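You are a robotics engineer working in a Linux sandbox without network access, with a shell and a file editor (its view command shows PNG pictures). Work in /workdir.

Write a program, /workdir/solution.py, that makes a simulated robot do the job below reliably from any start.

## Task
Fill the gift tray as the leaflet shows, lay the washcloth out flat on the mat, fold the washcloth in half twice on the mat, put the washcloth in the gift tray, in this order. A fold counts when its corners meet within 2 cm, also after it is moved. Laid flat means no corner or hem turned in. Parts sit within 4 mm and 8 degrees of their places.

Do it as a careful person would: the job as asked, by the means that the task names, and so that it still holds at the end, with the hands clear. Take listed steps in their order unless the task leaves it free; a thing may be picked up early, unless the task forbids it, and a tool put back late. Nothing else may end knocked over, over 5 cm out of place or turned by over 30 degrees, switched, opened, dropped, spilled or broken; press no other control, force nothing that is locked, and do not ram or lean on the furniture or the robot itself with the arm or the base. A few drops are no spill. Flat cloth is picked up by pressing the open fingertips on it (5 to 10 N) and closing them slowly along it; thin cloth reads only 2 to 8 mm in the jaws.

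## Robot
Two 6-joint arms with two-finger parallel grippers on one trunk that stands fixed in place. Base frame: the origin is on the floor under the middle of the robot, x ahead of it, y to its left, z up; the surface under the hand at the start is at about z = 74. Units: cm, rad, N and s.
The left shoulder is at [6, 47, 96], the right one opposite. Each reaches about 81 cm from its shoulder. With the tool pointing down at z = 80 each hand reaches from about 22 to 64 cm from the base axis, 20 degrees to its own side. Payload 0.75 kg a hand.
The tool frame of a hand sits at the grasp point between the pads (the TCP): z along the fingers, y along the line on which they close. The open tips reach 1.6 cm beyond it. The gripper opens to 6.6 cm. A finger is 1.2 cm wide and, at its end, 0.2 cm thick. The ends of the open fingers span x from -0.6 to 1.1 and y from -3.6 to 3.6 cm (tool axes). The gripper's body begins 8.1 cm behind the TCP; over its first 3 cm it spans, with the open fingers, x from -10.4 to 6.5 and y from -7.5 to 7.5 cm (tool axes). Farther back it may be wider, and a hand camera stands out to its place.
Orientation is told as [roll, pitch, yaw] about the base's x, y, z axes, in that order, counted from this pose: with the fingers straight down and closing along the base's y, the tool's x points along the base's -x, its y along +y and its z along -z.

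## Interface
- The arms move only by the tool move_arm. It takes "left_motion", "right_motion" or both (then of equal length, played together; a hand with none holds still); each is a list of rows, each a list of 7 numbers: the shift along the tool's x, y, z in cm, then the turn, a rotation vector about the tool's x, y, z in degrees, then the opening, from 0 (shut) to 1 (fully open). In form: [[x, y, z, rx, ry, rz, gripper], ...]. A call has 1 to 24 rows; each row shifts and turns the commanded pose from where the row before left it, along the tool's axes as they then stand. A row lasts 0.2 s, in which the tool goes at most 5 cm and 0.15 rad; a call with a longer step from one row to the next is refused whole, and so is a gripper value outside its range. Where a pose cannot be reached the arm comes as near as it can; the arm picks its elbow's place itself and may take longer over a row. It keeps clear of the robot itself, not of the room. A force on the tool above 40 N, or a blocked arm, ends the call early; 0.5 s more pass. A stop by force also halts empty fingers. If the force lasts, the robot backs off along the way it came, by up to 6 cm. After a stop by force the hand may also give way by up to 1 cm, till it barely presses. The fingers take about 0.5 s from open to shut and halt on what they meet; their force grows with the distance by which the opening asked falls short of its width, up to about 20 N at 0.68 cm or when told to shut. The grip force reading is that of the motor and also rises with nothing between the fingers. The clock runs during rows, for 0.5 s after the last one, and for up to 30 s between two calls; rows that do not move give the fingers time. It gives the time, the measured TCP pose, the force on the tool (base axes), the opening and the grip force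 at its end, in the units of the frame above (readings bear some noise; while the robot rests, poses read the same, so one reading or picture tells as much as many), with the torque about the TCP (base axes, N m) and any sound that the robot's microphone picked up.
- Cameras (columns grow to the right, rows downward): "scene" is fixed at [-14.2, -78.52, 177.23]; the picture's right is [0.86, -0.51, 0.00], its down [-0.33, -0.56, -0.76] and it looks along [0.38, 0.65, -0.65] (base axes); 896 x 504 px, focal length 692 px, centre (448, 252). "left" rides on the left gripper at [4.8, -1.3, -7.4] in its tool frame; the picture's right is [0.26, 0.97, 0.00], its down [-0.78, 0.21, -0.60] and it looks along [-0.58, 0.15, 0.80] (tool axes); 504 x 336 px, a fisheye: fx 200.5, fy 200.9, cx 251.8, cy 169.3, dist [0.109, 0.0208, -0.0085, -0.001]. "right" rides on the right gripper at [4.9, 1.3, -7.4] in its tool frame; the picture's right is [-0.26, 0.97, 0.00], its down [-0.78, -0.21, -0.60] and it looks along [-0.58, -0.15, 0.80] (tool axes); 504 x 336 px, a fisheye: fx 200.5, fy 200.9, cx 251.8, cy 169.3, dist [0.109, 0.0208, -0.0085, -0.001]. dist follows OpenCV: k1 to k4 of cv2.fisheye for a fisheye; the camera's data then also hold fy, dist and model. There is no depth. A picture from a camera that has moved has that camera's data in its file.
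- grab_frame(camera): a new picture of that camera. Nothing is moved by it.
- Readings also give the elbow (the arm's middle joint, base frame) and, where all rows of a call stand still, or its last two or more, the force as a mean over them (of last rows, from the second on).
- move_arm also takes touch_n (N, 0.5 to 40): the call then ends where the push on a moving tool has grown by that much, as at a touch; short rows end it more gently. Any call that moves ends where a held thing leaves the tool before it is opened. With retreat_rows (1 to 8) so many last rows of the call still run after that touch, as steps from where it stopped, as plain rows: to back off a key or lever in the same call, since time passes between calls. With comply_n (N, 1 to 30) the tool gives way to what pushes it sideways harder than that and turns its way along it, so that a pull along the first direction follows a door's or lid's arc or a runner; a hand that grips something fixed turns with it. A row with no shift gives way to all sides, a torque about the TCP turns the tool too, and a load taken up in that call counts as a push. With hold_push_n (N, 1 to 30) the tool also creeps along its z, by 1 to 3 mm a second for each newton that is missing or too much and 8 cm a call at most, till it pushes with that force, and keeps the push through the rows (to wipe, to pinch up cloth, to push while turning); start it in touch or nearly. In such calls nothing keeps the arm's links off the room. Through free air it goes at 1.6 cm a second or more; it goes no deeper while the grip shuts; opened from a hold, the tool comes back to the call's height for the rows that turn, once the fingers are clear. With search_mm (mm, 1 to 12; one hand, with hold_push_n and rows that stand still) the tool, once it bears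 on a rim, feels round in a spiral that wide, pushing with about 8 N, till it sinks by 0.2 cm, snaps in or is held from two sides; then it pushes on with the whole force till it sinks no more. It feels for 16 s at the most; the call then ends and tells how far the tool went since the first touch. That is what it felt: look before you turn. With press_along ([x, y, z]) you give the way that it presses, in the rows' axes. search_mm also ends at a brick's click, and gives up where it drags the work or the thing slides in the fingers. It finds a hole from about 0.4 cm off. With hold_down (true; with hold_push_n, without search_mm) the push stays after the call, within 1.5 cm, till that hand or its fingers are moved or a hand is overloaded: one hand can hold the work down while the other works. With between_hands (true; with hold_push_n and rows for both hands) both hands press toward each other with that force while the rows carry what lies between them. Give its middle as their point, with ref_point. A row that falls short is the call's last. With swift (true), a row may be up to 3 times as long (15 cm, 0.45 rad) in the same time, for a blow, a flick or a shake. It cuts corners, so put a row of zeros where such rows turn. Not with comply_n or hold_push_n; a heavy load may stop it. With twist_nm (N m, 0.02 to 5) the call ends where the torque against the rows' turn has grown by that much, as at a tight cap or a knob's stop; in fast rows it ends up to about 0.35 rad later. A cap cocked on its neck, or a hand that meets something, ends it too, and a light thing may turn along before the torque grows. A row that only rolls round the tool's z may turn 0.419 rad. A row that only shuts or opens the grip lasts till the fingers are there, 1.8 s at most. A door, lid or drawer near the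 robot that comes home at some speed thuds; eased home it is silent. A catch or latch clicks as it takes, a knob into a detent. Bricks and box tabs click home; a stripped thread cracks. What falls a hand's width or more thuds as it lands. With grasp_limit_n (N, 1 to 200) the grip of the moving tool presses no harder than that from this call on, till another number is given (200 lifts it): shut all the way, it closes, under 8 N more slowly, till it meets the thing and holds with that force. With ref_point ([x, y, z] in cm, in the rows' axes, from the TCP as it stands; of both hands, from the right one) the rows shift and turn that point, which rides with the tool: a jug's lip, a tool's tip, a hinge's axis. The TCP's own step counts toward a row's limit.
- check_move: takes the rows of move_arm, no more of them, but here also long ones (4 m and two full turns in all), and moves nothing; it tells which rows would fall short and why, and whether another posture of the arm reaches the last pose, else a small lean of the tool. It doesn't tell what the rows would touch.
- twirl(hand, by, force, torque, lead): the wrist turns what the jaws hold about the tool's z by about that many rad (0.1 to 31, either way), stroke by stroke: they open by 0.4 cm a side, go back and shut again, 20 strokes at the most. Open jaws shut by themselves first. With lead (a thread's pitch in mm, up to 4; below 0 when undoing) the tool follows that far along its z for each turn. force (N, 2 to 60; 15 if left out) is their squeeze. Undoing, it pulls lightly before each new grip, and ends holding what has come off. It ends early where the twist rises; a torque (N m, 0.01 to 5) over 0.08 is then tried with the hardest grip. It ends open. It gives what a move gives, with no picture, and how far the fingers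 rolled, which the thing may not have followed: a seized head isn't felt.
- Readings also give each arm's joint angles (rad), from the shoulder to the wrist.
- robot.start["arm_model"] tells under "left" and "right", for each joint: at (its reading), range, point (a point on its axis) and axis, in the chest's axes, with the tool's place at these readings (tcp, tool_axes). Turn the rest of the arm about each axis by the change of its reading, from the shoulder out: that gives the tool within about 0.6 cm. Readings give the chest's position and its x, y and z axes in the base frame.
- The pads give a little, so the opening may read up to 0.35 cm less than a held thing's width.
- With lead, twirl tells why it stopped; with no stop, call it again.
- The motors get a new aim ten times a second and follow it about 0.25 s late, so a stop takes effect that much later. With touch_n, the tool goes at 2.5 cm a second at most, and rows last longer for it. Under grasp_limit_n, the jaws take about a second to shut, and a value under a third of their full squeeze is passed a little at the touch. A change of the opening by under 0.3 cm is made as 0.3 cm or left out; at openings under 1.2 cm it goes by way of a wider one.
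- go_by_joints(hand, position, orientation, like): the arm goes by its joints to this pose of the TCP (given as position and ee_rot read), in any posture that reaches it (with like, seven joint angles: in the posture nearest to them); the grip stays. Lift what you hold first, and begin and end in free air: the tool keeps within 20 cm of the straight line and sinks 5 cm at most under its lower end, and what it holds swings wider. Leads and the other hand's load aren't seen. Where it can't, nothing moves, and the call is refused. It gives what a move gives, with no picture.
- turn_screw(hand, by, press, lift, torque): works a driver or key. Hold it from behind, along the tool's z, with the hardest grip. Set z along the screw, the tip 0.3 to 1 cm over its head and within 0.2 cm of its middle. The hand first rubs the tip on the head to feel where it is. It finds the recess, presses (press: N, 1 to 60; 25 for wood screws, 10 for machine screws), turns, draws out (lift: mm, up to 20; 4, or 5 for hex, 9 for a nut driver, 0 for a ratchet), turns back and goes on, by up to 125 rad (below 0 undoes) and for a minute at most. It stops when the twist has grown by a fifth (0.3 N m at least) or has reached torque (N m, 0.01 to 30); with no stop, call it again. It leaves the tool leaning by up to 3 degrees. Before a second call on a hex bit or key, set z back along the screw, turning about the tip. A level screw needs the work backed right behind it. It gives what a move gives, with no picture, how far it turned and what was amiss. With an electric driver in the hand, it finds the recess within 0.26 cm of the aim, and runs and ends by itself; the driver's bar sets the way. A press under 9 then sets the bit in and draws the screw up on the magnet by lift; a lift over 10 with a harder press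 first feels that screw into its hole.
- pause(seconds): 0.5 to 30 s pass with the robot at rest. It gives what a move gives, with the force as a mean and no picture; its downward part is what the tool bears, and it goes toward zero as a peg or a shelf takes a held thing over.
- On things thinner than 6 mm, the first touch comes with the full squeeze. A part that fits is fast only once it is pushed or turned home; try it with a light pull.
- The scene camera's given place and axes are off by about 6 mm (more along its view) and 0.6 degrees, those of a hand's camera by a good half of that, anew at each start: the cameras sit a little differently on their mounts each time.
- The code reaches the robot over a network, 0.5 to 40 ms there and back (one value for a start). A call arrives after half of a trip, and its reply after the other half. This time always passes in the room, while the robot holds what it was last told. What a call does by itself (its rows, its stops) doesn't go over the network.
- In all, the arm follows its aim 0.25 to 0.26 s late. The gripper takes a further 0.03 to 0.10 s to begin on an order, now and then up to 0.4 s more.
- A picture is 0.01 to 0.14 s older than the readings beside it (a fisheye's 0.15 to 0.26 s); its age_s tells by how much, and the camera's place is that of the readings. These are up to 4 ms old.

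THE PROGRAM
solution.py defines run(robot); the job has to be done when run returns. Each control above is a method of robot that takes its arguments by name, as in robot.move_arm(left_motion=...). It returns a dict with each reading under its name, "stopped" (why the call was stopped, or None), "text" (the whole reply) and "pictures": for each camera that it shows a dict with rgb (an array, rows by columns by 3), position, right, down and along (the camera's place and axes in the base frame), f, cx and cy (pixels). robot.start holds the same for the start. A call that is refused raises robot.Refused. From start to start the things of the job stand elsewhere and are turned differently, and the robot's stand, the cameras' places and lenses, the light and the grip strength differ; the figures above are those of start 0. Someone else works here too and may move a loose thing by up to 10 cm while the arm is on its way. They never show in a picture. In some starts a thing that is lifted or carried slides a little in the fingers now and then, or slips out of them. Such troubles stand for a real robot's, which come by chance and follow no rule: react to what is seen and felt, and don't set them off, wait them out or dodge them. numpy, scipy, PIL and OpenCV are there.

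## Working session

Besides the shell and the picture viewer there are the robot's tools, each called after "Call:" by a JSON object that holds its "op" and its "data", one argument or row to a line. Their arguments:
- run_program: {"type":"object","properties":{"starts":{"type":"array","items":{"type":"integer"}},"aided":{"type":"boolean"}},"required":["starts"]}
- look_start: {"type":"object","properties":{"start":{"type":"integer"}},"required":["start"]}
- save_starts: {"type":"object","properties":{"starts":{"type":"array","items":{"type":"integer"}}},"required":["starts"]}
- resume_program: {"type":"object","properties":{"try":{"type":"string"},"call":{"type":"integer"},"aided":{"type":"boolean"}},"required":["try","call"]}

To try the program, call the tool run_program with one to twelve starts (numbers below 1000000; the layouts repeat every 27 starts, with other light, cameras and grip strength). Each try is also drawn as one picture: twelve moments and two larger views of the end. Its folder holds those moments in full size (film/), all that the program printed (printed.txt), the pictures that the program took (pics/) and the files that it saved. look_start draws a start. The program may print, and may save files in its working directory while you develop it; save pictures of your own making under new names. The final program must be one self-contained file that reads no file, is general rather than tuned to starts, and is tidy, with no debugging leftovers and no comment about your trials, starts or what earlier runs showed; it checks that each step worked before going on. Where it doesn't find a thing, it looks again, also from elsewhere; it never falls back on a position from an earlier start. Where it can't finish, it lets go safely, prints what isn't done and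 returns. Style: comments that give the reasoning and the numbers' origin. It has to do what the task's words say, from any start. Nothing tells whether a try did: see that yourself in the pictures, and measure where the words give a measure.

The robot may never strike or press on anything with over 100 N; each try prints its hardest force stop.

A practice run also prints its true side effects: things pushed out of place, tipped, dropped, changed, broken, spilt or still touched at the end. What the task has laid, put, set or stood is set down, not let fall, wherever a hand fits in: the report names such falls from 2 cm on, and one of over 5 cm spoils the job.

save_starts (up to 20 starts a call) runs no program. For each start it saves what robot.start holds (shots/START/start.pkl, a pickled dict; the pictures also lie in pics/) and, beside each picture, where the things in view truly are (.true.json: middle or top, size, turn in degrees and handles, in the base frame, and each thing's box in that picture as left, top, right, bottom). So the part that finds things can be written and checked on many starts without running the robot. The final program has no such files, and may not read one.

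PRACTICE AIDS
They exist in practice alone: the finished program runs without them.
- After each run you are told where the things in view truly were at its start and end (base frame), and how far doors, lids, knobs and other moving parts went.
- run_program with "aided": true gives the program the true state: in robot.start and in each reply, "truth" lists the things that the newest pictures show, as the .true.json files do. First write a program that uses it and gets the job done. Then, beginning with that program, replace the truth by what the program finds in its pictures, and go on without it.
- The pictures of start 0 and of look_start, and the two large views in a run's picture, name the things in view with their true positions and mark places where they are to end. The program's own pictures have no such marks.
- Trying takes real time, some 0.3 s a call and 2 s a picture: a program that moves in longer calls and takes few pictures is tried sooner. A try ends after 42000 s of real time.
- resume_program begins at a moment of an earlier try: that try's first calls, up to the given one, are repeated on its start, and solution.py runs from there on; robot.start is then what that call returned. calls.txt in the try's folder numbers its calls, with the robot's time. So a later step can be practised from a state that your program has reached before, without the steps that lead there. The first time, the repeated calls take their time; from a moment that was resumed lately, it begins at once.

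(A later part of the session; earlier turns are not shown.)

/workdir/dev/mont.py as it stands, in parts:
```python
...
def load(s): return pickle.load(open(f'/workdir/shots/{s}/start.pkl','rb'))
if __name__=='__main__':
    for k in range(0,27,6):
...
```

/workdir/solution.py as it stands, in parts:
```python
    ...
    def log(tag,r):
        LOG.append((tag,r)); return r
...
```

```bash
cd /workdir; ls runs/003_start0 runs/003_start0/pics | head -40; cut -c1-400 runs/003_start0/printed.txt | head -130 | grep -v '^pic'; head -5 runs/003_start0/calls.txt | cut -c1-300
```

```text
runs/003_start0:
calls.txt
film
film.png
log.pkl
pics
printed.txt
solution.py

runs/003_start0/pics:
000_left.json
000_left.png
000_right.json
000_right.png
000_scene.json
000_scene.png
003_scene.json
003_scene.png
046_right.json
046_right.png
048_right.json
048_right.png
050_right.json
050_right.png
053_right.json
053_right.png
055_right.json
055_right.png
057_right.json
057_right.png
060_right.json
060_right.png
062_right.json
062_right.png
066_left.json
066_left.png
068_left.json
068_left.png
070_left.json
070_left.png
['Refused', 'start']
{'gift tray': {'name': 'gift tray', 'centre': [37.8, -21.3, 75.3], 'size': [21.2, 27.6, 2.4], 'yaw': -111.0, 'tilt': 0, 'foot_top_z': [74.0, 76.6]}, 'wooden insert': {'name': 'wooden insert', 'centre': [23.1, 39.9, 75.5], 'size': [19.8, 5.8, 3.0], 'yaw': -87.0, 'tilt': 0, 'foot_top_z': [74.0, 77.0]}, 'lavender candle': {'name': 'lavender candle', 'centre': [29.2, -22.8, 77.1], 'size': [4.2, 4.2, 5
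right [ 35. -35. 100.] err [-0.01  0.26 -0.2 ] [ 0.6  0.4 -0.1] F [2.9, 0.9, 0.1] None t 2.8 real 10.76 []
time: 2.8
left_position: [38.75, 26.35, 99.33]
left_ee_rot: [0.012, 0.021, -0.002]
left_contact_force: [-1.3, 0.5, -0.7]
left_ft_torque: [-0.02, 0.0, 0.01]
left_gripper_width: 6.61
left_gripper_force: 0.0
left_joint angles: [0.562, 0.129, 0.0, 1.634, 0.002, 1.403, 0.56]
left_elbow: [14.2, 41.8, 125.0]
right_position: [34.99, -34.74, 99.8]
right_ee_rot: [0.01, 0.007, -0.001]
right_contact_force: [2.9, 0.9, 0.1]
right_ft_torque: [-0.01, 0.03, 0.02]
right_gripper_width: 6.61
right_gripper_force: 0.1
right_joint angles: [0.391, -0.12, 0.0, 1.918, 0.014, 1.349, 0.391]
right_elbow: [8.11, -46.09, 126.49]
right joints allow a turn about the tool's z of: [2.618, -3.316]
chest position: [-0.0, -0.01, 96.0]
chest axes: [[1.0, 0.0, 0.0], [0.0, 1.0, 0.0], [0.0, 0.0, 1.0]]
dict_keys(['stopped', 'text', 'time', 'left_position', 'left_ee_rot', 'left_contact_force', 'left_ft_torque', 'left_gripper_width', 'left_gripper_force', 'left_joint angles', 'left_elbow', 'right_position', 'right_ee_rot', 'right_contact_force', 'right_ft_torque', 'right_gripper_width', 'right_gripper_force', 'right_joint angles', 'right_elbow', "right joints allow a turn about the tool's z of", '
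left [ 30.  35. 100.] err [ 0.22 -0.24 -0.01] [-0.1 -0.1 -0.3] F [1.6, -0.3, 0.3] None t 4.3 real 5.51 []
taken
dict_keys(['stopped', 'text', 'taken', 'truth', 'pictures'])
time: 5.8
left_position: [30.14, 34.81, 99.96]
left_ee_rot: [-0.002, 0.0, -0.005]
left_contact_force: [1.7, -0.7, 0.2]
left_mean force: [1.79, -1.39, 0.42]
left_ft_torque: [-0.03, -0.04, 0.04]
left_gripper_width: 6.61
left_gripper_force: 0.1
left_joint angles: [0.468, -0.269, 0.0, 2.061, 0.002, 1.349, 0.461]
left_elbow: [3.98, 48.0, 126.5]
right_position: [34.92, -34.75, 99.77]
right_ee_rot: [0.012, 0.007, 0.0]
right_contact_force: [1.6, 0.6, 0.5]
right_mean force: [2.34, 1.22, 0.31]
right_ft_torque: [0.02, 0.01, -0.05]
right_gripper_width: 6.61
right_gripper_force: 0.1
right_joint angles: [0.391, -0.124, 0.0, 1.92, 0.016, 1.347, 0.387]
right_elbow: [8.1, -46.21, 126.51]
chest position: [-0.0, -0.01, 96.0]
chest axes: [[1.0, 0.0, 0.0], [0.0, 1.0, 0.0], [0.0, 0.0, 1.0]]
right [ 35. -35. 100.] err [-0.09  0.24 -0.23] [ 0.7  0.5 -0. ] F [1.9, 1.4, 0.4] None t 6.5 real 2.21 []
right [ 35. -35. 100.] err [-0.1   0.23 -0.23] [ 0.7  0.5 -0. ] F [2.0, 1.2, -0.2] None t 7.2 real 2.54 []
right [ 35. -35. 100.] err [-0.1   0.23 -0.24] [ 0.7  0.5 -0.1] F [1.9, 1.3, -0.1] None t 7.9 real 2.04 []
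right [ 35.2 -35.  100. ] err [-0.3   0.22 -0.24] [ 0.7  0.5 -0. ] F [0.0, 0.1, 0.4] None t 8.6 real 2.08 []
right [ 35.4 -35.  100. ] err [-0.44  0.12 -0.2 ] [ 0.7  0.5 -0. ] F [-1.7, -0.9, -0.8] None t 9.3 real 2.27 []
right [ 35.6 -35.  100. ] err [-0.53  0.04 -0.22] [ 0.7  0.4 -0. ] F [-2.2, -0.6, -0.6] None t 10.0 real 2.17 []
right [ 35.8 -35.  100. ] err [-0.47  0.12 -0.16] [0.7 0.4 0.1] F [-2.3, -0.5, -1.6] None t 10.8 real 1.74 []
right [ 36. -35. 100.] err [-0.46  0.15 -0.14] [0.7 0.4 0.1] F [-3.0, -0.1, -1.1] None t 11.5 real 2.01 []
right [ 36.2 -35.  100. ] err [-0.52  0.09 -0.13] [0.7 0.4 0.1] F [-3.0, 0.4, -1.7] None t 12.2 real 1.73 []
right [ 36.4 -35.  100. ] err [-0.49  0.08 -0.2 ] [0.7 0.5 0.1] F [-2.8, -1.1, -0.5] None t 12.9 real 2.26 []
right [ 36.6 -35.  100. ] err [-0.54  0.11 -0.21] [0.7 0.5 0.1] F [-2.5, -0.8, -1.0] None t 13.6 real 2.28 []
right [ 36.6 -34.8 100. ] err [-0.4  -0.03 -0.19] [0.7 0.4 0.1] F [-2.0, -0.9, -1.1] None t 14.3 real 2.74 []
right [ 36.6 -34.6 100. ] err [-0.33 -0.2  -0.14] [0.7 0.4 0.1] F [-2.1, -0.2, -1.7] None t 15.0 real 2.77 []
right [ 36.6 -34.4 100. ] err [-0.29 -0.29 -0.14] [ 0.7  0.4 -0. ] F [-2.1, -1.3, -1.2] None t 15.8 real 3.45 []
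right [ 36.6 -34.2 100. ] err [-0.27 -0.27 -0.14] [ 0.7  0.4 -0. ] F [-2.3, -0.6, -1.0] None t 16.5 real 2.57 []
right [ 36.6 -34.  100. ] err [-0.27 -0.3  -0.15] [ 0.7  0.4 -0. ] F [-2.0, -0.9, -1.1] None t 17.2 real 2.64 []
right [ 36.6 -33.8 100. ] err [-0.26 -0.24 -0.14] [ 0.7  0.4 -0. ] F [-1.4, -0.5, -0.8] None t 17.9 real 2.53 []
right [ 36.6 -33.6 100. ] err [-0.3  -0.23 -0.15] [ 0.7  0.4 -0. ] F [-2.4, -1.9, -1.0] None t 18.6 real 2.56 []
right [ 36.6 -33.4 100. ] err [-0.34 -0.32 -0.15] [ 0.7  0.4 -0. ] F [-2.3, -1.2, -1.1] None t 19.3 real 2.08 []
right [ 36.6 -33.4 100.2] err [-0.31 -0.29 -0.21] [ 0.7  0.6 -0. ] F [-1.5, -1.5, -1.8] None t 20.0 real 2.23 []
right [ 36.6 -33.4 100.4] err [-0.34 -0.31 -0.35] [ 0.6  0.7 -0. ] F [-2.0, -1.5, -1.6] None t 20.7 real 2.13 []
right [ 36.6 -33.4 100.6] err [-0.33 -0.28 -0.34] [ 0.6  0.8 -0. ] F [-1.1, -1.2, -1.0] None t 21.4 real 2.78 []
right [ 36.6 -33.4 100.8] err [-0.3  -0.3  -0.37] [ 0.6  0.8 -0. ] F [-2.4, -1.2, -0.2] None t 22.1 real 1.92 []
right [ 36.6 -33.4 101. ] err [-0.28 -0.26 -0.43] [ 0.6  0.8 -0. ] F [-1.7, -1.8, -0.8] None t 22.9 real 2.19 []
right [ 36.6 -33.4 101.2] err [-0.35 -0.28 -0.49] [ 0.5  1.  -0. ] F [-1.7, -0.5, -1.9] None t 23.6 real 2.34 []
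right [ 36.6 -33.4 101.4] err [-0.3  -0.25 -0.48] [0.5 0.9 0.1] F [-1.3, -1.0, -1.7] None t 24.3 real 2.0 []
right [ 36.6 -33.4 101.6] err [-0.29 -0.24 -0.58] [0.5 1.1 0.1] F [-1.0, 0.4, -1.8] None t 25.0 real 2.16 []
right [ 36.6 -33.4 101.4] err [-0.26 -0.23 -0.36] [ 0.5  0.9 -0. ] F [0.2, 0.4, -0.8] None t 25.7 real 2.33 []
right [ 36.6 -33.4 101.2] err [-0.12 -0.16 -0.15] [ 0.7  0.5 -0. ] F [0.6, -0.2, 0.2] None t 26.4 real 2.41 []
right [ 36.6 -33.4 101. ] err [-0.02 -0.12  0.03] [ 0.9  0.2 -0. ] F [1.8, -0.8, 0.0] None t 27.1 real 3.18 []
right [ 36.6 -33.4 100.8] err [ 0.08 -0.1   0.2 ] [ 1.  -0.1  0. ] F [0.7, 0.1, 0.4] None t 27.8 real 2.36 []
right [ 36.6 -33.4 100.6] err [ 0.04 -0.08  0.23] [ 1.  -0.1  0. ] F [0.1, 0.4, 1.3] None t 28.6 real 2.4 []
right [ 36.6 -33.4 100.4] err [ 0.01 -0.1   0.28] [ 1.  -0.1  0. ] F [1.0, 0.6, 1.2] None t 29.3 real 2.46 []
right [ 36.6 -33.4 100.2] err [ 0.09 -0.05  0.37] [ 1.1 -0.3  0. ] F [1.3, -0.3, 2.3] None t 30.0 real 2.16 []
right [ 36.6 -33.4 100. ] err [ 0.11 -0.07  0.42] [ 1.1 -0.4  0. ] F [0.2, 0.5, 0.8] None t 30.7 real 1.82 []
right [ 37.8 -21.3 100. ] err [-0.22 -0.46 -0.09] [0.2 0.5 0.2] F [-2.2, -0.9, 0.5] None t 33.6 real 8.44 []
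right [ 37.8 -21.3  88. ] err [0.34 0.06 0.62] [ 0.7 -0.2 -0.4] F [0.9, 0.7, 0.7] None t 34.9 real 3.66 []
right [ 37.8 -21.3 100. ] err [-0.12 -0.3   0.06] [ 0.6  0.4 -1.1] F [-3.1, -2.6, -1.2] None t 37.8 real 8.62 []
right [ 37.8 -21.3  88. ] err [0.29 0.07 0.59] [ 0.7 -0.4 -0.6] F [0.2, 0.6, 1.9] None t 39.2 real 4.3 []
right [ 37.8 -21.3 100. ] err [-0.02 -0.26 -0.82] [-0.5  1.3 -1.1] F [0.6, -0.2, -1.7] None t 42.1 real 7.9 []
right [ 37.8 -21.3  88. ] err [0.26 0.02 0.64] [ 0.9 -0.  -0.5] F [-0.3, 0.9, 0.8] None t 43.4 real 4.15 []
right [ 37.8 -21.3 100. ] err [-0.11  0.25 -0.3 ] [ 0.1  0.6 -0.5] F [1.6, 2.3, -0.4] None t 45.9 real 7.42 []
right [ 37.8 -21.3  88. ] err [0.04 0.43 0.78] [ 0.8 -0.1  0.1] F [0.1, 0.6, 1.1] None t 47.3 real 3.78 []
right [ 35. -35. 100.] err [ 0.    0.21 -0.14] [0.7 0.2 1. ] F [2.8, 0.9, 0.5] None t 52.2 real 14.39 []
left [ 23.1  39.9 100. ] err [ 0.14 -0.18  0.12] [-0.4 -0.3  0. ] F [1.4, -0.7, 1.1] None t 54.9 real 8.73 []
left [23.1 39.9 90. ] err [ 0.13 -0.18  0.4 ] [-0.6 -0.8 -0.2] F [0.5, -0.5, 0.4] None t 56.2 real 3.85 []
left [23.1 39.9 84. ] err [ 0.3  -0.3   0.36] [-0.6 -0.8 -0.2] F [0.5, -0.9, 1.5] None t 57.1 real 2.8 []
left [23.1 39.9 80. ] err [ 0.39 -0.37  0.37] [-0.8 -1.  -0.3] F [-0.3, -0.5, 0.6] None t 58.1 real 2.8 []
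left [23.1 39.9 95. ] err [-0.25  0.   -0.33] [-0.3  0.1 -0.2] F [-0.4, -0.3, -0.9] None t 59.6 real 4.73 []
left [23.1 39.9 95. ] err [-0.21  0.08 -0.2 ] [-0.   0.1 -0.2] F [-0.2, 1.6, -1.5] None t 60.5 real 2.72 []
left [23.1 39.9 95. ] err [-0.19  0.05 -0.17] [-0.1  0.1 -0.2] F [-1.0, 0.1, -0.7] None t 62.4 real 2.17 []
left [23.1 39.9 95. ] err [-0.2   0.03 -0.15] [-0.1  0.1 -0.2] F [-0.4, 1.7, 0.0] None t 64.3 real 2.92 []
left [23.1 39.9 95. ] err [-0.21  0.02 -0.1 ] [-0.2  0.2 -0.2] F [0.0, -0.6, -0.7] None t 66.3 real 2.1 []
left [23.1 39.9 95. ] err [-0.23  0.   -0.07] [-0.2  0.3 -0.3] F [-1.6, 0.6, -0.5] None t 68.4 real 3.48 []
left [31.5 41.1 95. ] err [-0.5  -0.07 -0.09] [-0.3  0.2  0.3] F [-1.1, 0.4, -1.0] None t 70.5 real 3.98 []
left [31.5 41.1 86. ] err [ 0.24 -0.25  0.5 ] [-0.6 -0.5  0.1] F [-0.7, -0.7, 2.0] None t 71.6 real 3.69 []
left [31.5 41.1 95. ] err [-0.28 -0.11 -0.45] [-0.3  0.6 -0. ] F [0.6, -0.6, -1.1] None t 72.8 real 4.19 []
left [35. 10. 92.] err [0.15 0.37 0.02] [ 0.6 -0.1 -0.4] F [-2.4, 2.2, -0.7] None t 76.1 real 10.3 []
left [35. 10. 92.] err [0.28 0.16 0.01] [ 0.3 -0.3  0.6] F [-1.3, 0.5, 0.7] None t 78.4 real 7.44 []
left [35. 10. 92.] err [ 0.29  0.07 -0.79] [1.  0.2 0.9] F [1.4, -4.1, 0.0] None t 80.5 real 7.89 []
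1 2.8 s move_arm
2 4.3 s move_arm
3 4.3 s grab_frame
4 5.8 s pause
5 6.5 s move_arm
```

```bash
cd /workdir; cat > dev/sheet.py <<'E'
import sys,cv2,numpy as np,os
def sheet(ims,cols,out='/workdir/dev/v.png',labels=None,scale=1.0):
    ims=[cv2.imread(i) if isinstance(i,str) else np.ascontiguousarray(i) for i in ims]
    if scale!=1: ims=[cv2.resize(i,None,fx=scale,fy=scale,interpolation=cv2.INTER_CUBIC if scale>1 else cv2.INTER_AREA) for i in ims]
    h=max(i.shape[0] for i in ims); w=max(i.shape[1] for i in ims)
    rows=-(-len(ims)//cols); S=np.zeros((rows*h,cols*w,3),np.uint8)
    for k,i in enumerate(ims):
        y,x=k//cols*h,k%cols*w; S[y:y+i.shape[0],x:x+i.shape[1]]=i
        if labels: cv2.putText(S,str(labels[k]),(x+3,y+14),0,0.5,(0,255,255),1)
    cv2.imwrite(out,S)
if __name__=='__main__':
    cols=int(sys.argv[1]); sc=float(sys.argv[2]); f=sys.argv[3:]
    sheet(f,cols,labels=[os.path.basename(x)[:-4] for x in f],scale=sc)
E
P=runs/003_start0/pics; ls $P/*.png | xargs -n1 basename | tr '\n' ' '; python3 dev/sheet.py 3 1 $P/04[68]_right.png $P/05[357]_right.png $P/06[68]_left.png $P/07*_left.png $P/08[0-9]_left.png
```

```text
000_left.png 000_right.png 000_scene.png 003_scene.png 046_right.png 048_right.png 050_right.png 053_right.png 055_right.png 057_right.png 060_right.png 062_right.png 066_left.png 068_left.png 070_left.png 073_left.png 077_left.png 081_left.png 084_left.png 087_left.png 091_left.png 093_left.png 095_left.png 099_left.png 101_left.png 103_left.png 106_left.png 108_left.png 111_left.png 115_right.png 117_right.png 119_right.png 122_right.png 124_right.png 127_right.png 
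```

View /workdir/dev/v.png

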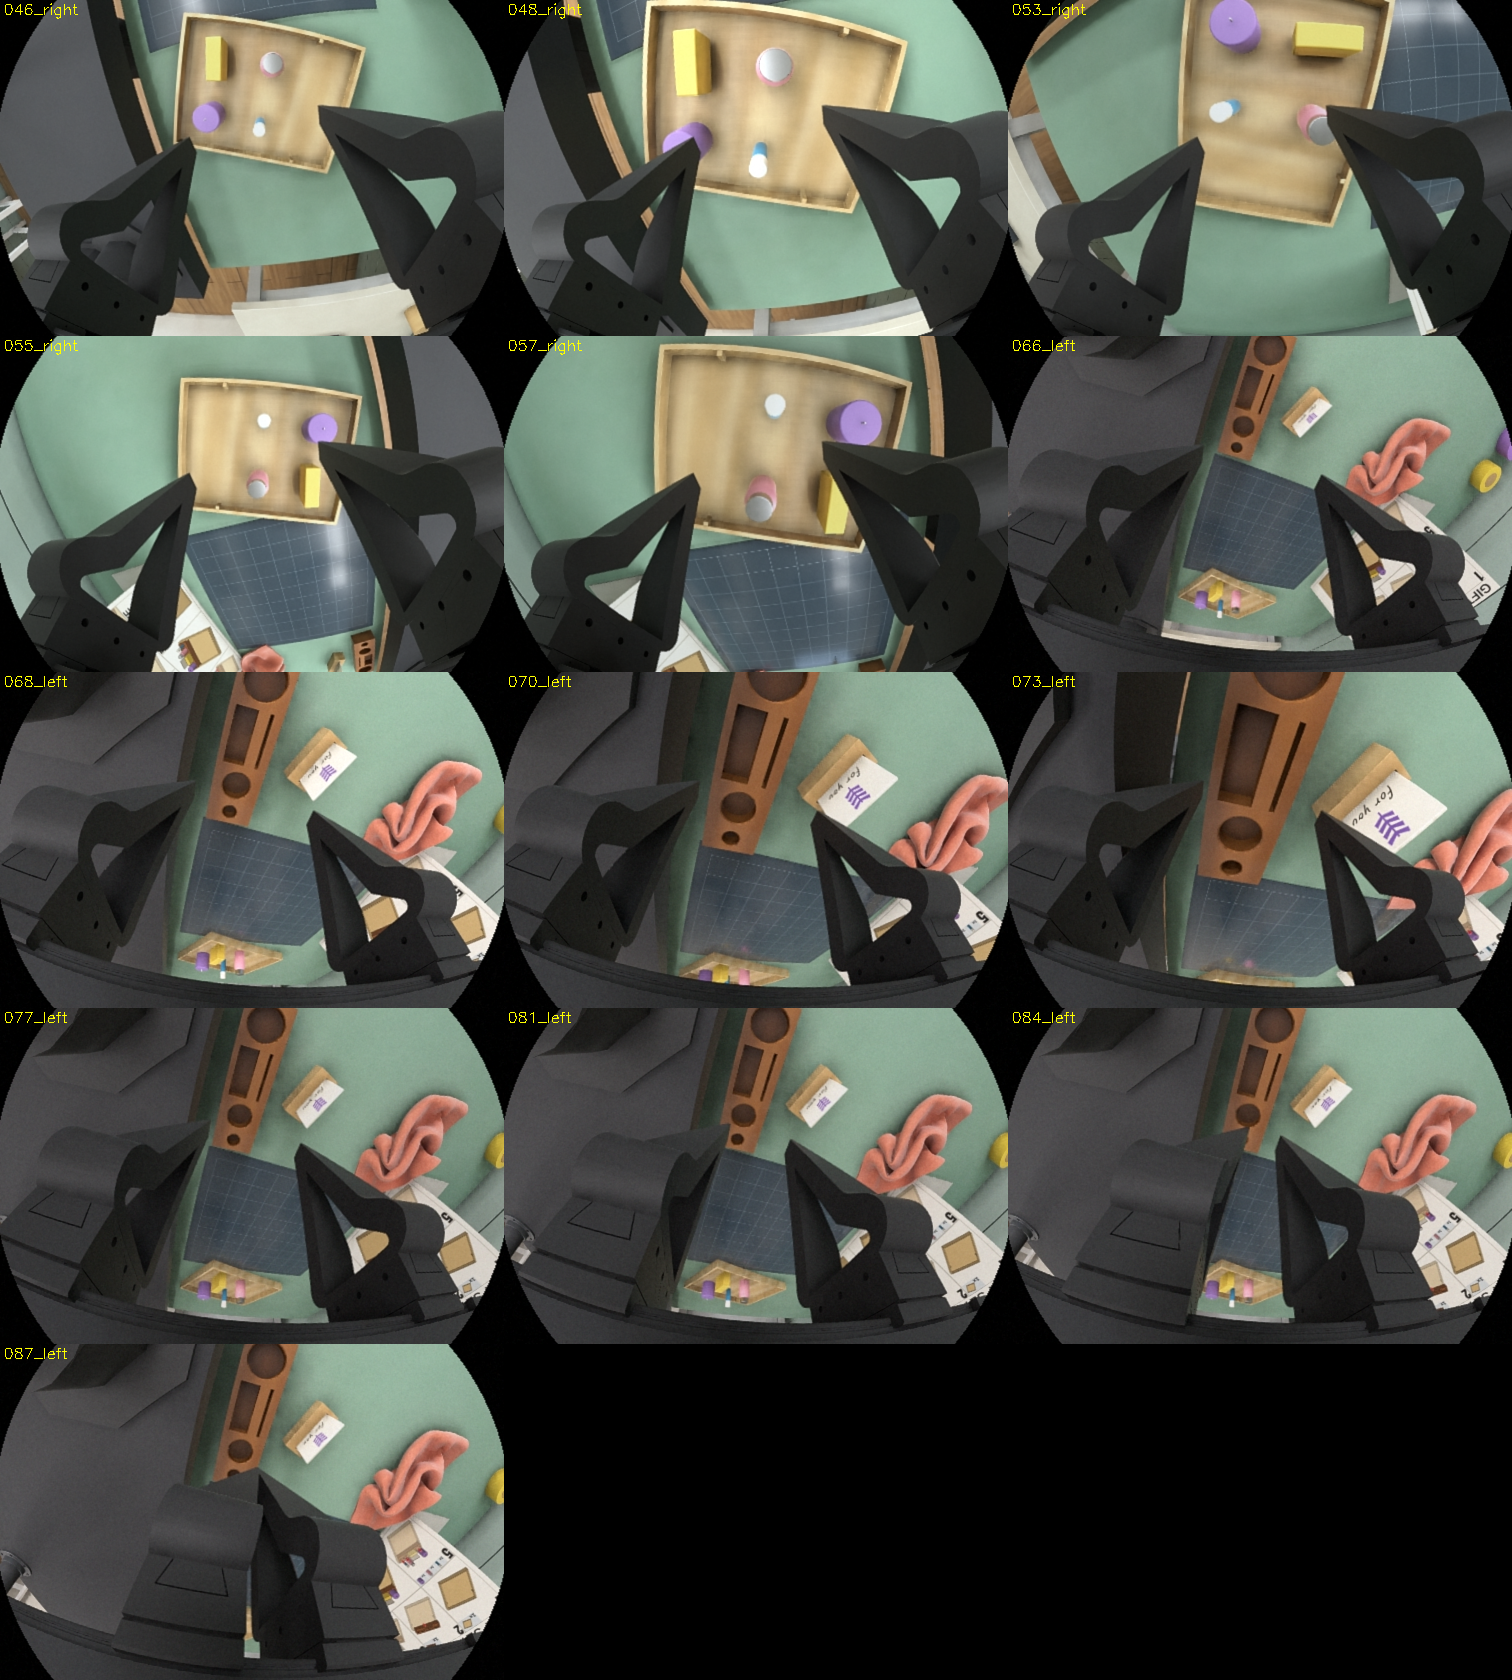

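```bash
cd /workdir; cat > dev/geo.py <<'E'
import numpy as np, cv2, pickle
from scipy.spatial.transform import Rotation as Rot
R0=np.diag([-1.,1,-1])
def rpy(r): return Rot.from_euler('xyz',r).as_matrix()@R0
def T(R=None,p=None):
    M=np.eye(4)
    if R is not None: M[:3,:3]=R
    if p is not None: M[:3,3]=p
    return M
def Rz(a): return Rot.from_euler('z',a,degrees=True).as_matrix()
def inv(M): return T(M[:3,:3].T,-M[:3,:3].T@M[:3,3])
def ap(M,P): return np.asarray(P,float)@M[:3,:3].T+M[:3,3]
def ex(v): return T(Rot.from_rotvec(v[3:]).as_matrix(),v[:3])
def lg(M): return np.r_[M[:3,3],Rot.from_matrix(M[:3,:3]).as_rotvec()]
def campose(p):
    R=np.c_[p['right'],p['down'],p['along']]; U,_,V=np.linalg.svd(R); return T(U@V,p['position'])
def proj(p,Pc):
    Pc=np.asarray(Pc,float)
    if 'dist' in p:
        r=np.hypot(Pc[...,0],Pc[...,1]); th=np.arctan2(r,Pc[...,2]); k=p['dist']; t2=th*th
        s=th*(1+t2*(k[0]+t2*(k[1]+t2*(k[2]+t2*k[3]))))/np.maximum(r,1e-9)
        return np.stack([p['cx']+p['f']*s*Pc[...,0],p['cy']+p['fy']*s*Pc[...,1]],-1)
    return np.stack([p['cx']+p['f']*Pc[...,0]/Pc[...,2],p['cy']+p['f']*Pc[...,1]/Pc[...,2]],-1)
def rays(p,uv):
    uv=np.asarray(uv,float)
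    x=(uv[...,0]-p['cx'])/p['f']; y=(uv[...,1]-p['cy'])/p.get('fy',p['f'])
    if 'dist' in p:
        td=np.maximum(np.hypot(x,y),1e-9); k=p['dist']; th=td.copy()
        for _ in range(12):
            t2=th*th; th=td/(1+t2*(k[0]+t2*(k[1]+t2*(k[2]+t2*k[3]))))
        return np.stack([x/td*np.sin(th),y/td*np.sin(th),np.cos(th)],-1)
    d=np.stack([x,y,np.ones_like(x)],-1); return d/np.linalg.norm(d,axis=-1,keepdims=True)
def rectify(p,C,F,xr,yr,res,z=0):
    """picture p with camera pose C drawn on plane z of frame F; columns = x, rows = -y"""
    X,Y=np.meshgrid(np.arange(xr[0],xr[1],res),np.arange(yr[1],yr[0],-res))
    uv=proj(p,ap(inv(C)@F,np.stack([X,Y,np.full_like(X,z)],-1))).astype(np.float32)
    return cv2.remap(p['rgb'],uv[...,0],uv[...,1],cv2.INTER_CUBIC)
def pics(log):
    out=[];last=None
    for tag,r in log:
        if tag[0]=='pic': out.append((tag[1],tag[2],r['pictures'][tag[1]],last))
        else: last=r
    return out
E
python3 - <<'E'
import sys; sys.path.insert(0,'dev')
from geo import *; from sheet import sheet
L=pics(pickle.load(open('runs/003_start0/log.pkl','rb')))
ims=[];lab=[]
for c,t,p,r in L:
    if t.startswith('mat'):
        im=rectify(p,campose(p),T(p=[39.4,9,74.2]),(-24,24),(-24,24),0.125)[:,:,::-1].copy()
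        cv2.rectangle(im,(40,40),(344,344),(0,0,255),1)
        ims.append(im);lab.append(c+t)
sheet(ims,4,labels=lab)
print(L[3][2].keys(),L[3][2]['age_s'])
E
```

```text
dict_keys(['position', 'right', 'down', 'along', 'f', 'cx', 'cy', 'fy', 'dist', 'model', 'age_s', 'rgb']) 0.188
```

View /workdir/dev/v.png

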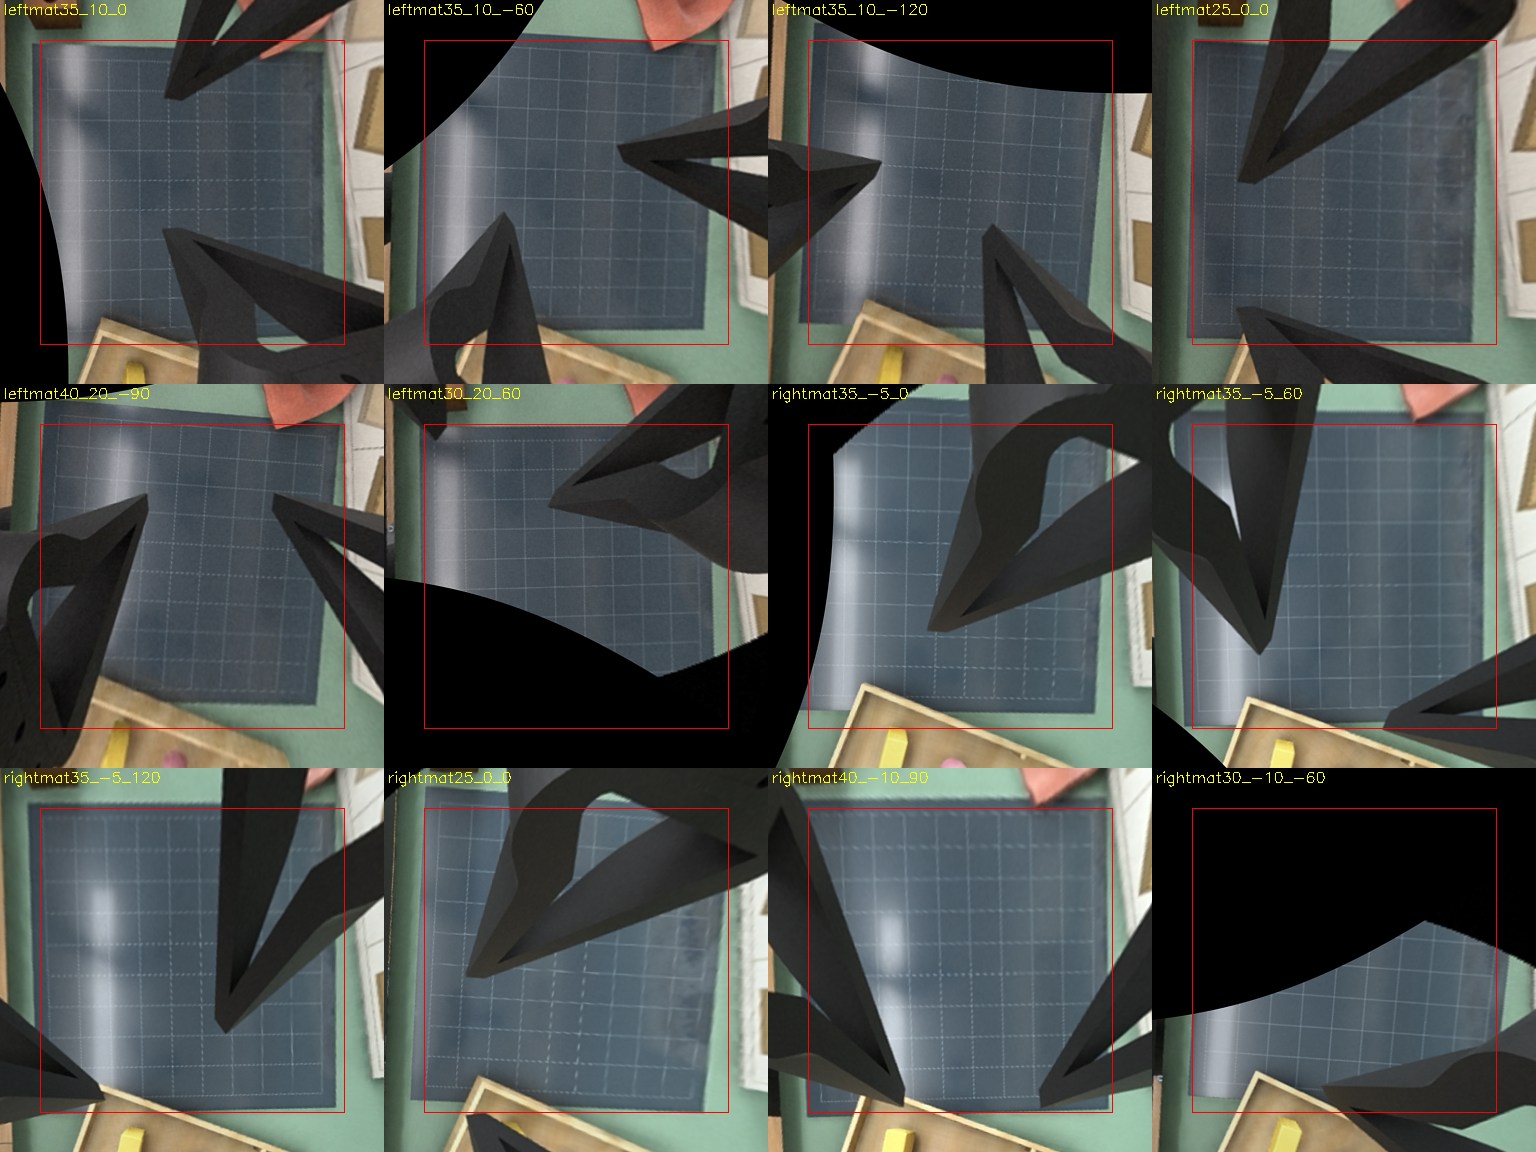

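```bash
cd /workdir; python3 - <<'E'
import sys,json; sys.path.insert(0,'dev')
from geo import *; from sheet import sheet; from mont import load
ims=[];lab=[]
for s in range(40):
    p=load(s)['pictures']['scene']
    t=[a for a in json.load(open(f'shots/{s}/pics/000_scene.true.json'))['things'] if a['name']=='washcloth']
    if not t or p['position'][1]<0 or p['position'][1]>85: continue
    t=t[0]; c=t['centre']
    im=rectify(p,campose(p),T(p=[c[0],c[1],75.5]),(-18,18),(-18,18),0.1)[:,:,::-1].copy()
    for i,k in enumerate(t['own_corners']):
        u=(int((k[0]-c[0]+18)*10),int((c[1]+18-k[1])*10)); cv2.circle(im,u,4,(255,0,0),1); cv2.putText(im,f'{i} {k[2]-74:.1f}',u,0,0.45,(255,0,0),1)
    ims.append(im);lab.append(s)
sheet(ims[:12],4,labels=lab)
E
```

```text
(no output)
```

View /workdir/dev/v.png

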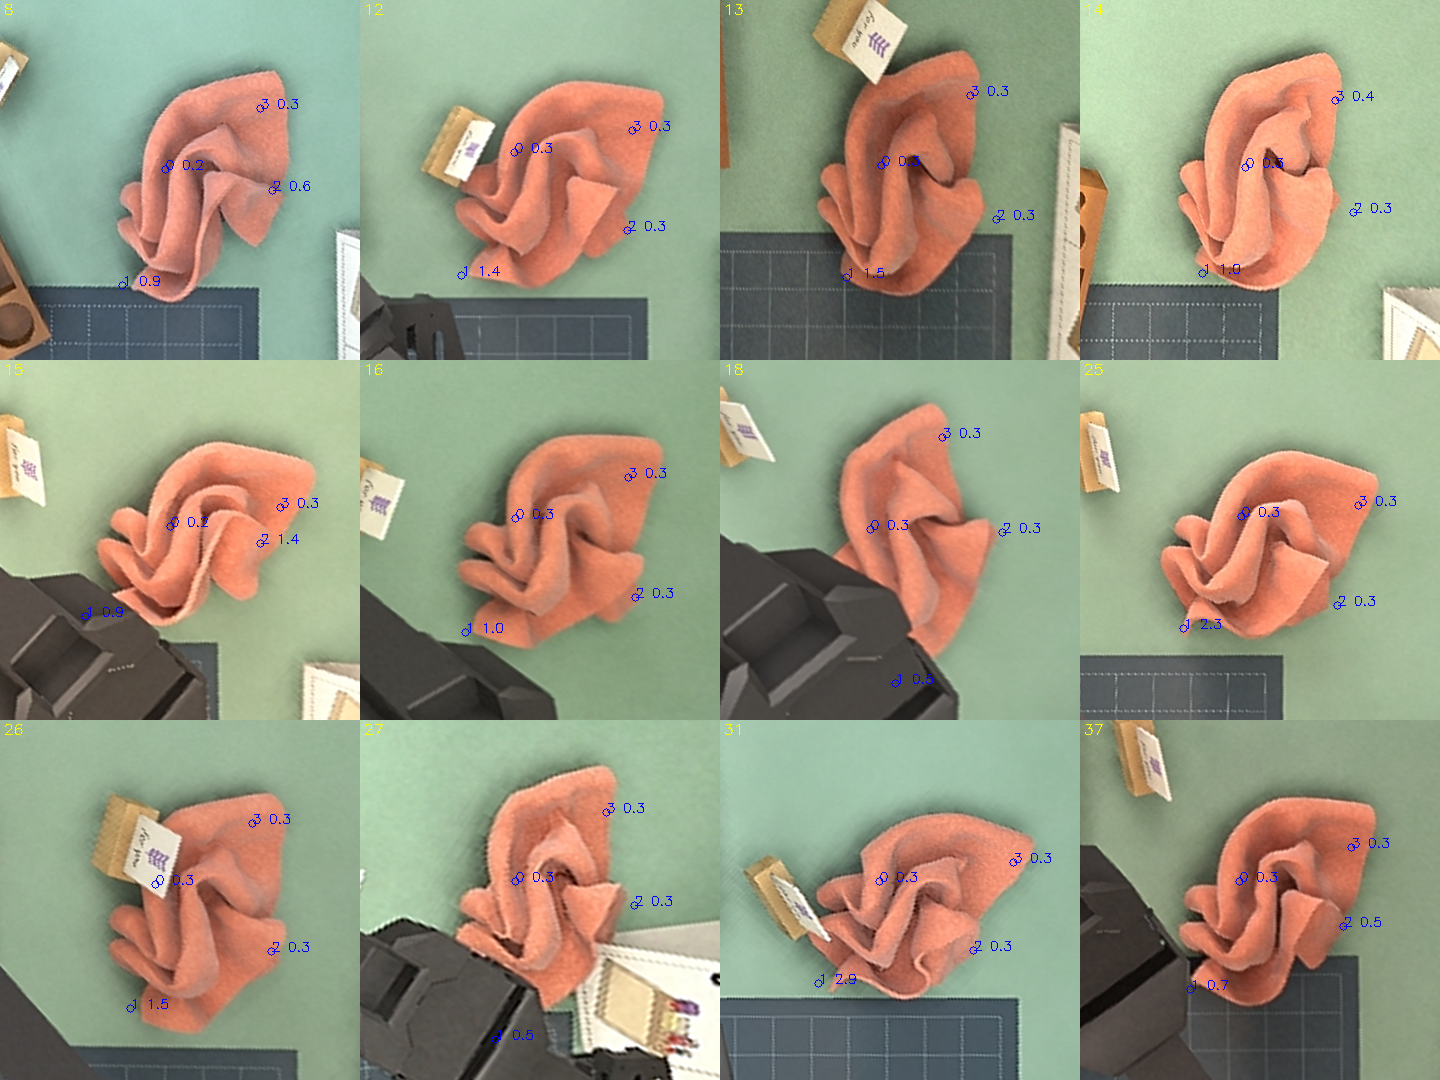

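```bash
cd /workdir; cat >> dev/geo.py <<'E'

class Kin:
    """product-of-exponentials model from robot.start['arm_model']"""
    J=[0,1,3,4,5,6]
    def __init__(s,st,h):
        m=st['arm_model'][h]; J=s.J
        s.at=np.array(m['at'])[J]; s.rng=np.array(m['range'])[J]
        s.pt=np.array(m['point'])[J]+st['chest position']; s.ax=np.array(m['axis'])[J]; s.ax/=np.linalg.norm(s.ax,axis=1)[:,None]
        U,_,V=np.linalg.svd(np.array(m['tool_axes']).T); s.home=T(U@V,np.array(m['tcp'])+st['chest position'])
    def fk(s,q,jac=False):
        M=np.eye(4); Rs=Rot.from_rotvec(s.ax*(q-s.at)[:,None]).as_matrix(); A=[];P=[]
        for i in range(6):
            A.append(M[:3,:3]@s.ax[i]); P.append(ap(M,s.pt[i])); M=M@T(Rs[i],s.pt[i]-Rs[i]@s.pt[i])
        M=M@s.home
        if not jac: return M
        A=np.array(A);P=np.array(P); s.A=A; s.P=P
        return M,np.vstack([np.cross(A,M[:3,3]-P).T,A.T])
    def ik(s,M,q):
        q=q.copy()
        for _ in range(40):
            F,J=s.fk(q,True); e=np.r_[M[:3,3]-F[:3,3],20*Rot.from_matrix(M[:3,:3]@F[:3,:3].T).as_rotvec()]
            if np.abs(e).max()<1e-4: break
            J[3:]*=20; d=np.linalg.solve(J.T@J+0.01*np.eye(6),J.T@e); q+=d/max(1,np.abs(d).max()/0.4)
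        return q
def toolpose(r,h): return T(rpy(r[h+'_ee_rot']),r[h+'_position'])
def joints(r,h): return np.array(r[h+'_joint angles'])[Kin.J]
E
python3 - <<'E'
import sys; sys.path.insert(0,'dev')
from geo import *; from mont import load
np.set_printoptions(precision=1,suppress=True,linewidth=200)
log=pickle.load(open('runs/003_start0/log.pkl','rb')); st=load(0)
K={h:Kin(st,h) for h in ('left','right')}
prev={h:joints(st,h) for h in K}
print([k for k in log[1][1].keys()][-4:])
for tag,r in log:
    if tag[0]=='go':
        _,h,p,R=tag; q=joints(r,h); qm=K[h].ik(toolpose(r,h),q); qc=K[h].ik(T(R,p),q)
        print(h[0],'fkerr',lg(inv(toolpose(r,h))@K[h].fk(q))[:3]*10,'dq',(qc-prev[h])*1000,'lag',(qm-qc)*1000); prev[h]=qc
E
```

```text
['chest position', 'chest axes', 'truth', 'pictures']
r fkerr [ 0.2 -0.3  0.4] dq [-687.6 -582.6  984.9   -1.7 -425.  -680.4] lag [ 0.2  6.1  0.4 12.2 -3.8 -1.5]
l fkerr [ 0.1 -0.4  0.1] dq [ -98.6 -405.1  431.7   -1.7  -48.3  -97.7] lag [ 3.6  8.4 -7.4  0.9 -3.7 -1.6]
r fkerr [ 0.3 -0.1 -0. ] dq [-0. -0.  0.  0. -0.  0.] lag [-1.1  4.4  3.2 14.9 -3.9 -4.4]
r fkerr [ 0.2  0.  -0. ] dq [0. 0. 0. 0. 0. 0.] lag [-1.3  4.   3.7 14.9 -3.9 -4.5]
r fkerr [ 0.2  0.  -0.1] dq [0. 0. 0. 0. 0. 0.] lag [-1.3  4.   4.  14.9 -4.2 -3.5]
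r fkerr [ 0.2  0.1 -0.1] dq [-2.4  6.  -6.4 -0.   0.5 -2.4] lag [ 0.9 -2.1 10.5 14.9 -4.7 -2.4]
r fkerr [ 0.3 -0.1  0.3] dq [-2.4  6.  -6.5 -0.   0.5 -2.4] lag [-0.4 -7.7 15.3 14.9 -3.7 -3.6]
r fkerr [ 0.   0.3 -0.5] dq [-2.4  6.  -6.5 -0.   0.5 -2.4] lag [ -1.2 -12.4  21.1  14.1  -6.6  -4.3]
r fkerr [-0.  -0.1  0.1] dq [-2.3  6.  -6.5 -0.   0.6 -2.3] lag [  0.4 -10.1  16.6  14.1  -4.4  -4.7]
r fkerr [ 0.2 -0.3  0.4] dq [-2.3  6.  -6.6 -0.   0.6 -2.3] lag [ 1.1 -9.6 15.4 14.1 -3.7 -3.9]
r fkerr [-0.1  0.6 -0.2] dq [-2.3  6.  -6.6 -0.   0.6 -2.3] lag [  0.  -12.2  17.9  14.1  -3.6  -5. ]
r fkerr [ 0.5 -0.   0.5] dq [-2.3  6.  -6.6 -0.   0.7 -2.3] lag [-1.1 -9.7 17.7 14.8 -4.  -6.3]
r fkerr [ 0.6 -0.1 -0.1] dq [-2.2  6.  -6.7 -0.   0.7 -2.2] lag [  0.3 -10.7  19.3  14.8  -4.5  -4.9]
r fkerr [ 0.6 -0.1 -0.1] dq [ 5.7  2.4 -2.7  0.   0.3  5.6] lag [-4.7 -9.6 17.3 14.1 -5.5 -9.8]
r fkerr [ 0.2 -0.   0.2] dq [ 5.6  2.4 -2.7  0.   0.3  5.6] lag [-10.3  -9.9  15.9  14.   -3.9 -15.3]
r fkerr [0.1 0.1 0. ] dq [ 5.6  2.4 -2.7  0.   0.3  5.6] lag [-13.2  -9.8  15.9  14.1  -4.  -16.2]
r fkerr [ 0.  -0.2 -0.2] dq [ 5.6  2.5 -2.8  0.   0.3  5.6] lag [-12.8  -9.1  15.1  14.1  -4.  -15.8]
r fkerr [-0.1 -0.1 -0.5] dq [ 5.5  2.5 -2.8  0.   0.3  5.5] lag [-13.5  -9.4  15.9  14.1  -4.5 -16.6]
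r fkerr [ 0.2 -0.3  0.3] dq [ 5.5  2.5 -2.9  0.   0.3  5.5] lag [-11.9  -8.6  14.5  14.1  -4.1 -14.9]
r fkerr [-0.2 -0.2 -0.3] dq [ 5.5  2.6 -2.9  0.   0.4  5.5] lag [-11.1  -9.6  16.1  14.1  -4.7 -14.1]
r fkerr [0.  0.2 0.4] dq [ 5.5  2.6 -3.   0.   0.4  5.5] lag [-13.  -12.   18.8  14.1  -5.1 -16. ]
r fkerr [ 0.2 -0.   0. ] dq [ 0.  -1.4 -5.3  0.   6.6  0. ] lag [-13.5  -8.   16.3  15.7  -2.9 -16.7]
r fkerr [-0.1  0.2 -0.3] dq [-0.  -1.3 -5.3  0.   6.6  0. ] lag [-13.   -6.6  19.5  14.6  -4.9 -16. ]
r fkerr [ 0.1 -0.2 -0.2] dq [ 0.  -1.3 -5.3  0.   6.6  0. ] lag [-12.6  -5.4  17.8  15.   -3.5 -15.5]
r fkerr [ 0.3  0.1 -0. ] dq [-0.  -1.2 -5.4  0.   6.6  0. ] lag [-13.5  -4.7  18.   15.   -4.3 -16.3]
r fkerr [ 0.  -0.1 -0.4] dq [ 0.  -1.2 -5.4  0.   6.6  0. ] lag [-12.6  -3.3  18.4  15.   -6.2 -15.4]
r fkerr [-0.2 -0.1 -0.5] dq [-0.  -1.1 -5.5  0.   6.6  0. ] lag [-12.5  -3.3  20.5  15.2  -5.1 -15.2]
r fkerr [-0.4 -0.1 -0.4] dq [ 0.  -1.1 -5.5  0.   6.6  0. ] lag [-11.8  -2.8  19.5  14.4  -6.5 -16.2]
r fkerr [ 0.3 -0.5 -0.3] dq [-0.  -1.1 -5.6  0.   6.6  0. ] lag [-12.6   0.5  19.2  15.9  -5.8 -17.2]
r fkerr [ 0.1  0.4 -0.1] dq [ 0.   1.1  5.6 -0.  -6.6 -0. ] lag [-11.9  -1.5  14.   14.8  -1.3 -14.4]
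r fkerr [0.6 0.1 0. ] dq [ 0.   1.1  5.5 -0.  -6.6 -0. ] lag [-11.7  -2.5   8.   14.8  -2.  -14.2]
r fkerr [ 0.3  0.2 -0.2] dq [ 0.   1.1  5.5 -0.  -6.6 -0. ] lag [-12.8  -4.1   3.7  16.5  -2.2 -15.7]
r fkerr [ 0.3  0.5 -0.2] dq [ 0.   1.2  5.4 -0.  -6.6 -0. ] lag [-12.5  -5.7  -0.3  15.1  -2.6 -15.3]
r fkerr [ 0.3  0.  -0.1] dq [-0.   1.2  5.4 -0.  -6.6 -0. ] lag [-11.5  -6.8   0.   15.1  -1.7 -14.4]
r fkerr [-0.1  0.3 -0.2] dq [-0.   1.3  5.3 -0.  -6.6 -0. ] lag [-11.7  -8.3   0.   15.1  -0.2 -14.6]
r fkerr [ 0.1  0.  -0.4] dq [-0.   1.3  5.3 -0.  -6.6 -0. ] lag [-11.7  -8.2  -3.1  15.8  -0.7 -14.9]
r fkerr [ 0.5  0.2 -0.1] dq [-0.   1.4  5.3 -0.  -6.6 -0. ] lag [-12.   -9.4  -3.4  15.   -1.  -15.1]
r fkerr [-0.1 -0.   0. ] dq [ 154.9  144.  -151.8  233.2 -128.9 1662.5] lag [-11.2  -9.1  15.3   9.8   3.3 -17.2]
r fkerr [-0.2  0.3  0.2] dq [  -0.   150.6  226.8   57.  -365.  -112.2] lag [ -7.2  -7.1 -11.3   8.5   9.7  -3.2]
r fkerr [ 0.4  0.2 -0.1] dq [   34.3    89.1  -562.9  -140.9   813.3 -1361. ] lag [-11.  -11.5  16.6  13.6  -5.8   6.4]
r fkerr [ 0.  -0.1  0.2] dq [  -0.   115.   236.8    3.5 -347.9  -52.9] lag [-5.7 -8.7 -8.6  6.4  4.8  2.3]
r fkerr [ 0.1  0.  -0.4] dq [  163.3  -139.9  -199.6  -340.8   303.5 -1349.2] lag [-9.7 15.1  6.9 11.2  2.5  7.8]
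r fkerr [ 0.2 -0.1 -0.2] dq [   0.   119.   234.4   -7.5 -347.    67.3] lag [ -9.4 -10.  -10.2  12.    8.   -7.5]
r fkerr [-0.  -0.   0.6] dq [   12.8  -338.9    70.9   -32.9   -67.1 -1393.1] lag [ 2.9  9.9 -4.4  7.7  2.8 10.1]
r fkerr [-0.5  0.3  0.3] dq [   0.   151.3  226.8  -57.5 -366.2  111. ] lag [  3.3 -10.8 -14.6  12.9  12.9  -8.5]
r fkerr [-0.3 -0.3 -0.3] dq [-391.2 -357.8   -6.6  285.9  498.  2401.8] lag [ -1.8   3.2   1.4  12.9  -5.2 -21.7]
l fkerr [-0.3  0.2 -0.2] dq [  -70.1  -293.2   225.1    -1.1    67.8 -1588.4] lag [ 1.6  1.1 -4.7  4.2 -3.9  1.4]
l fkerr [-0.3 -0.1  0.1] dq [  -0.   142.5  261.5   -0.1 -403.9    0.4] lag [  1.1 -16.   -3.9   5.7   2.2  -5.4]
l fkerr [ 0.2 -0.3  0.1] dq [  -0.   190.2  107.5   -0.3 -297.7    0.4] lag [  3.5 -12.6  -6.2   7.3   1.   -5.4]
l fkerr [-0.2  0.1  0.3] dq [  -0.   176.    42.7   -0.4 -218.6    0.5] lag [  4.1 -15.   -6.   12.    0.5 -11.9]
l fkerr [-0.1  0.1  0.2] dq [   0.  -460.7 -270.2    0.8  730.9   -1.1] lag [ -0.6  -4.7  14.7   5.7 -10.4  -6.2]
l fkerr [-0.1  0.1  0.1] dq [-0.  0. -0.  0.  0. -0.] lag [-0.6 -4.6 10.1  0.9 -3.7 -4.4]
l fkerr [-0.4  0.3 -0.2] dq [ 0.  0. -0. -0. -0.  0.] lag [-0.5 -4.2  8.7  1.9 -3.2 -4.7]
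l fkerr [-0.   0.1  0. ] dq [-0.  0. -0.  0.  0. -0.] lag [ 0.7 -4.5  8.3  1.9 -2.4 -3.4]
l fkerr [-0.3  0.5 -0. ] dq [-0.  0. -0.  0. -0. -0.] lag [-2.  -5.7  7.3  5.2 -0.5 -7.3]
l fkerr [-0.3  0.2  0.2] dq [-0. -0.  0.  0.  0. -0.] lag [-1.5 -5.2  5.8  6.1  2.1 -9.1]
l fkerr [-0.2  0.2  0.1] dq [-166.2  275.8 -219.8   -0.1  -56.4 -532.7] lag [  1.7 -12.8  15.3   7.4   0.1   3.8]
l fkerr [-0.3 -0.2  0.2] dq [  -0.   184.2  164.5   -0.2 -348.7    0.4] lag [  1.1 -11.4  -8.9  10.8   9.   -4.1]
l fkerr [-0.1  0.1 -0.1] dq [   0.  -184.2 -164.5    0.2  348.7   -0.4] lag [ 0.3  4.7 11.9  8.9 -6.9 -3.3]
l fkerr [0.2 0.  0.6] dq [ 598.   813.2 -980.4  193.   348.6 2456. ] lag [ -3.3  -0.8   0.4 -10.5   8.5  -7.5]
l fkerr [ 0.   0.1 -0.1] dq [  95.    68.2 -119.  -225.1  130.1 -924. ] lag [-4.6  3.1 -5.5 -5.3  3.9  6.8]
l fkerr [-0.2 -0.   0.3] dq [  83.7 -111.7  193.4 -201.4 -215.  -919.1] lag [ -3.7  25.8 -14.1  -5.3   8.1  11.8]
l fkerr [ 0.5 -0.3  0.6] dq [  91.9  141.7 -246.4  467.5  100.7 2118.5] lag [ -3.7  30.1 -17.3 -15.6   8.5  -2.1]
l fkerr [-0.4  0.   0.3] dq [ -337.9  -222.    380.3  -424.4   -96.5 -1844.7] lag [  3.5  23.  -13.5  -0.2   7.6  11.8]
l fkerr [ 0.1 -0.2 -0.4] dq [ -55.4 -362.3  539.3  489.8 -390.2 2375.3] lag [ -3.7  13.4 -10.4  -9.4   3.4   0.1]
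l fkerr [-0.4 -0.  -0. ] dq [ -239.   -357.5    86.1  -298.1   300.2 -1141.2] lag [ 8.1  4.1 -3.7  1.8 -1.3 12.7]
r fkerr [ 0.3 -0.2 -0.4] dq [ 495.4  850.6 -962.1  202.8  277.6  490.4] lag [ -1.4 -11.5  15.8   0.3  -4.4  -7. ]
r fkerr [-0.1 -0.4 -0.1] dq [  86.2  109.6 -202.3 -222.7  187.8 -958.2] lag [-4.7  1.  -8.1  6.8  9.8 11.7]
r fkerr [ 0.5 -0.2 -0. ] dq [  80.2 -141.   259.  -206.2 -244.7 -949.8] lag [ -6.1  27.6 -21.9   3.3  13.5   8.4]
r fkerr [-0.6 -0.3  0.3] dq [  41.5  -26.4   47.4  458.8  -32.9 2099.3] lag [ -7.7  19.3 -10.3  -0.7   3.4  -9.5]
r fkerr [ 0.1 -0.2 -0.8] dq [ -203.3    59.   -106.4  -397.5   129.1 -1751.6] lag [  2.7  26.6 -22.6  10.3  10.9   6.1]
r fkerr [-0.  -0.1  0. ] dq [  -7.  -431.4  724.9  441.5 -577.3 2491.5] lag [ -4.6  13.6 -11.1   6.    4.9  -8. ]
```

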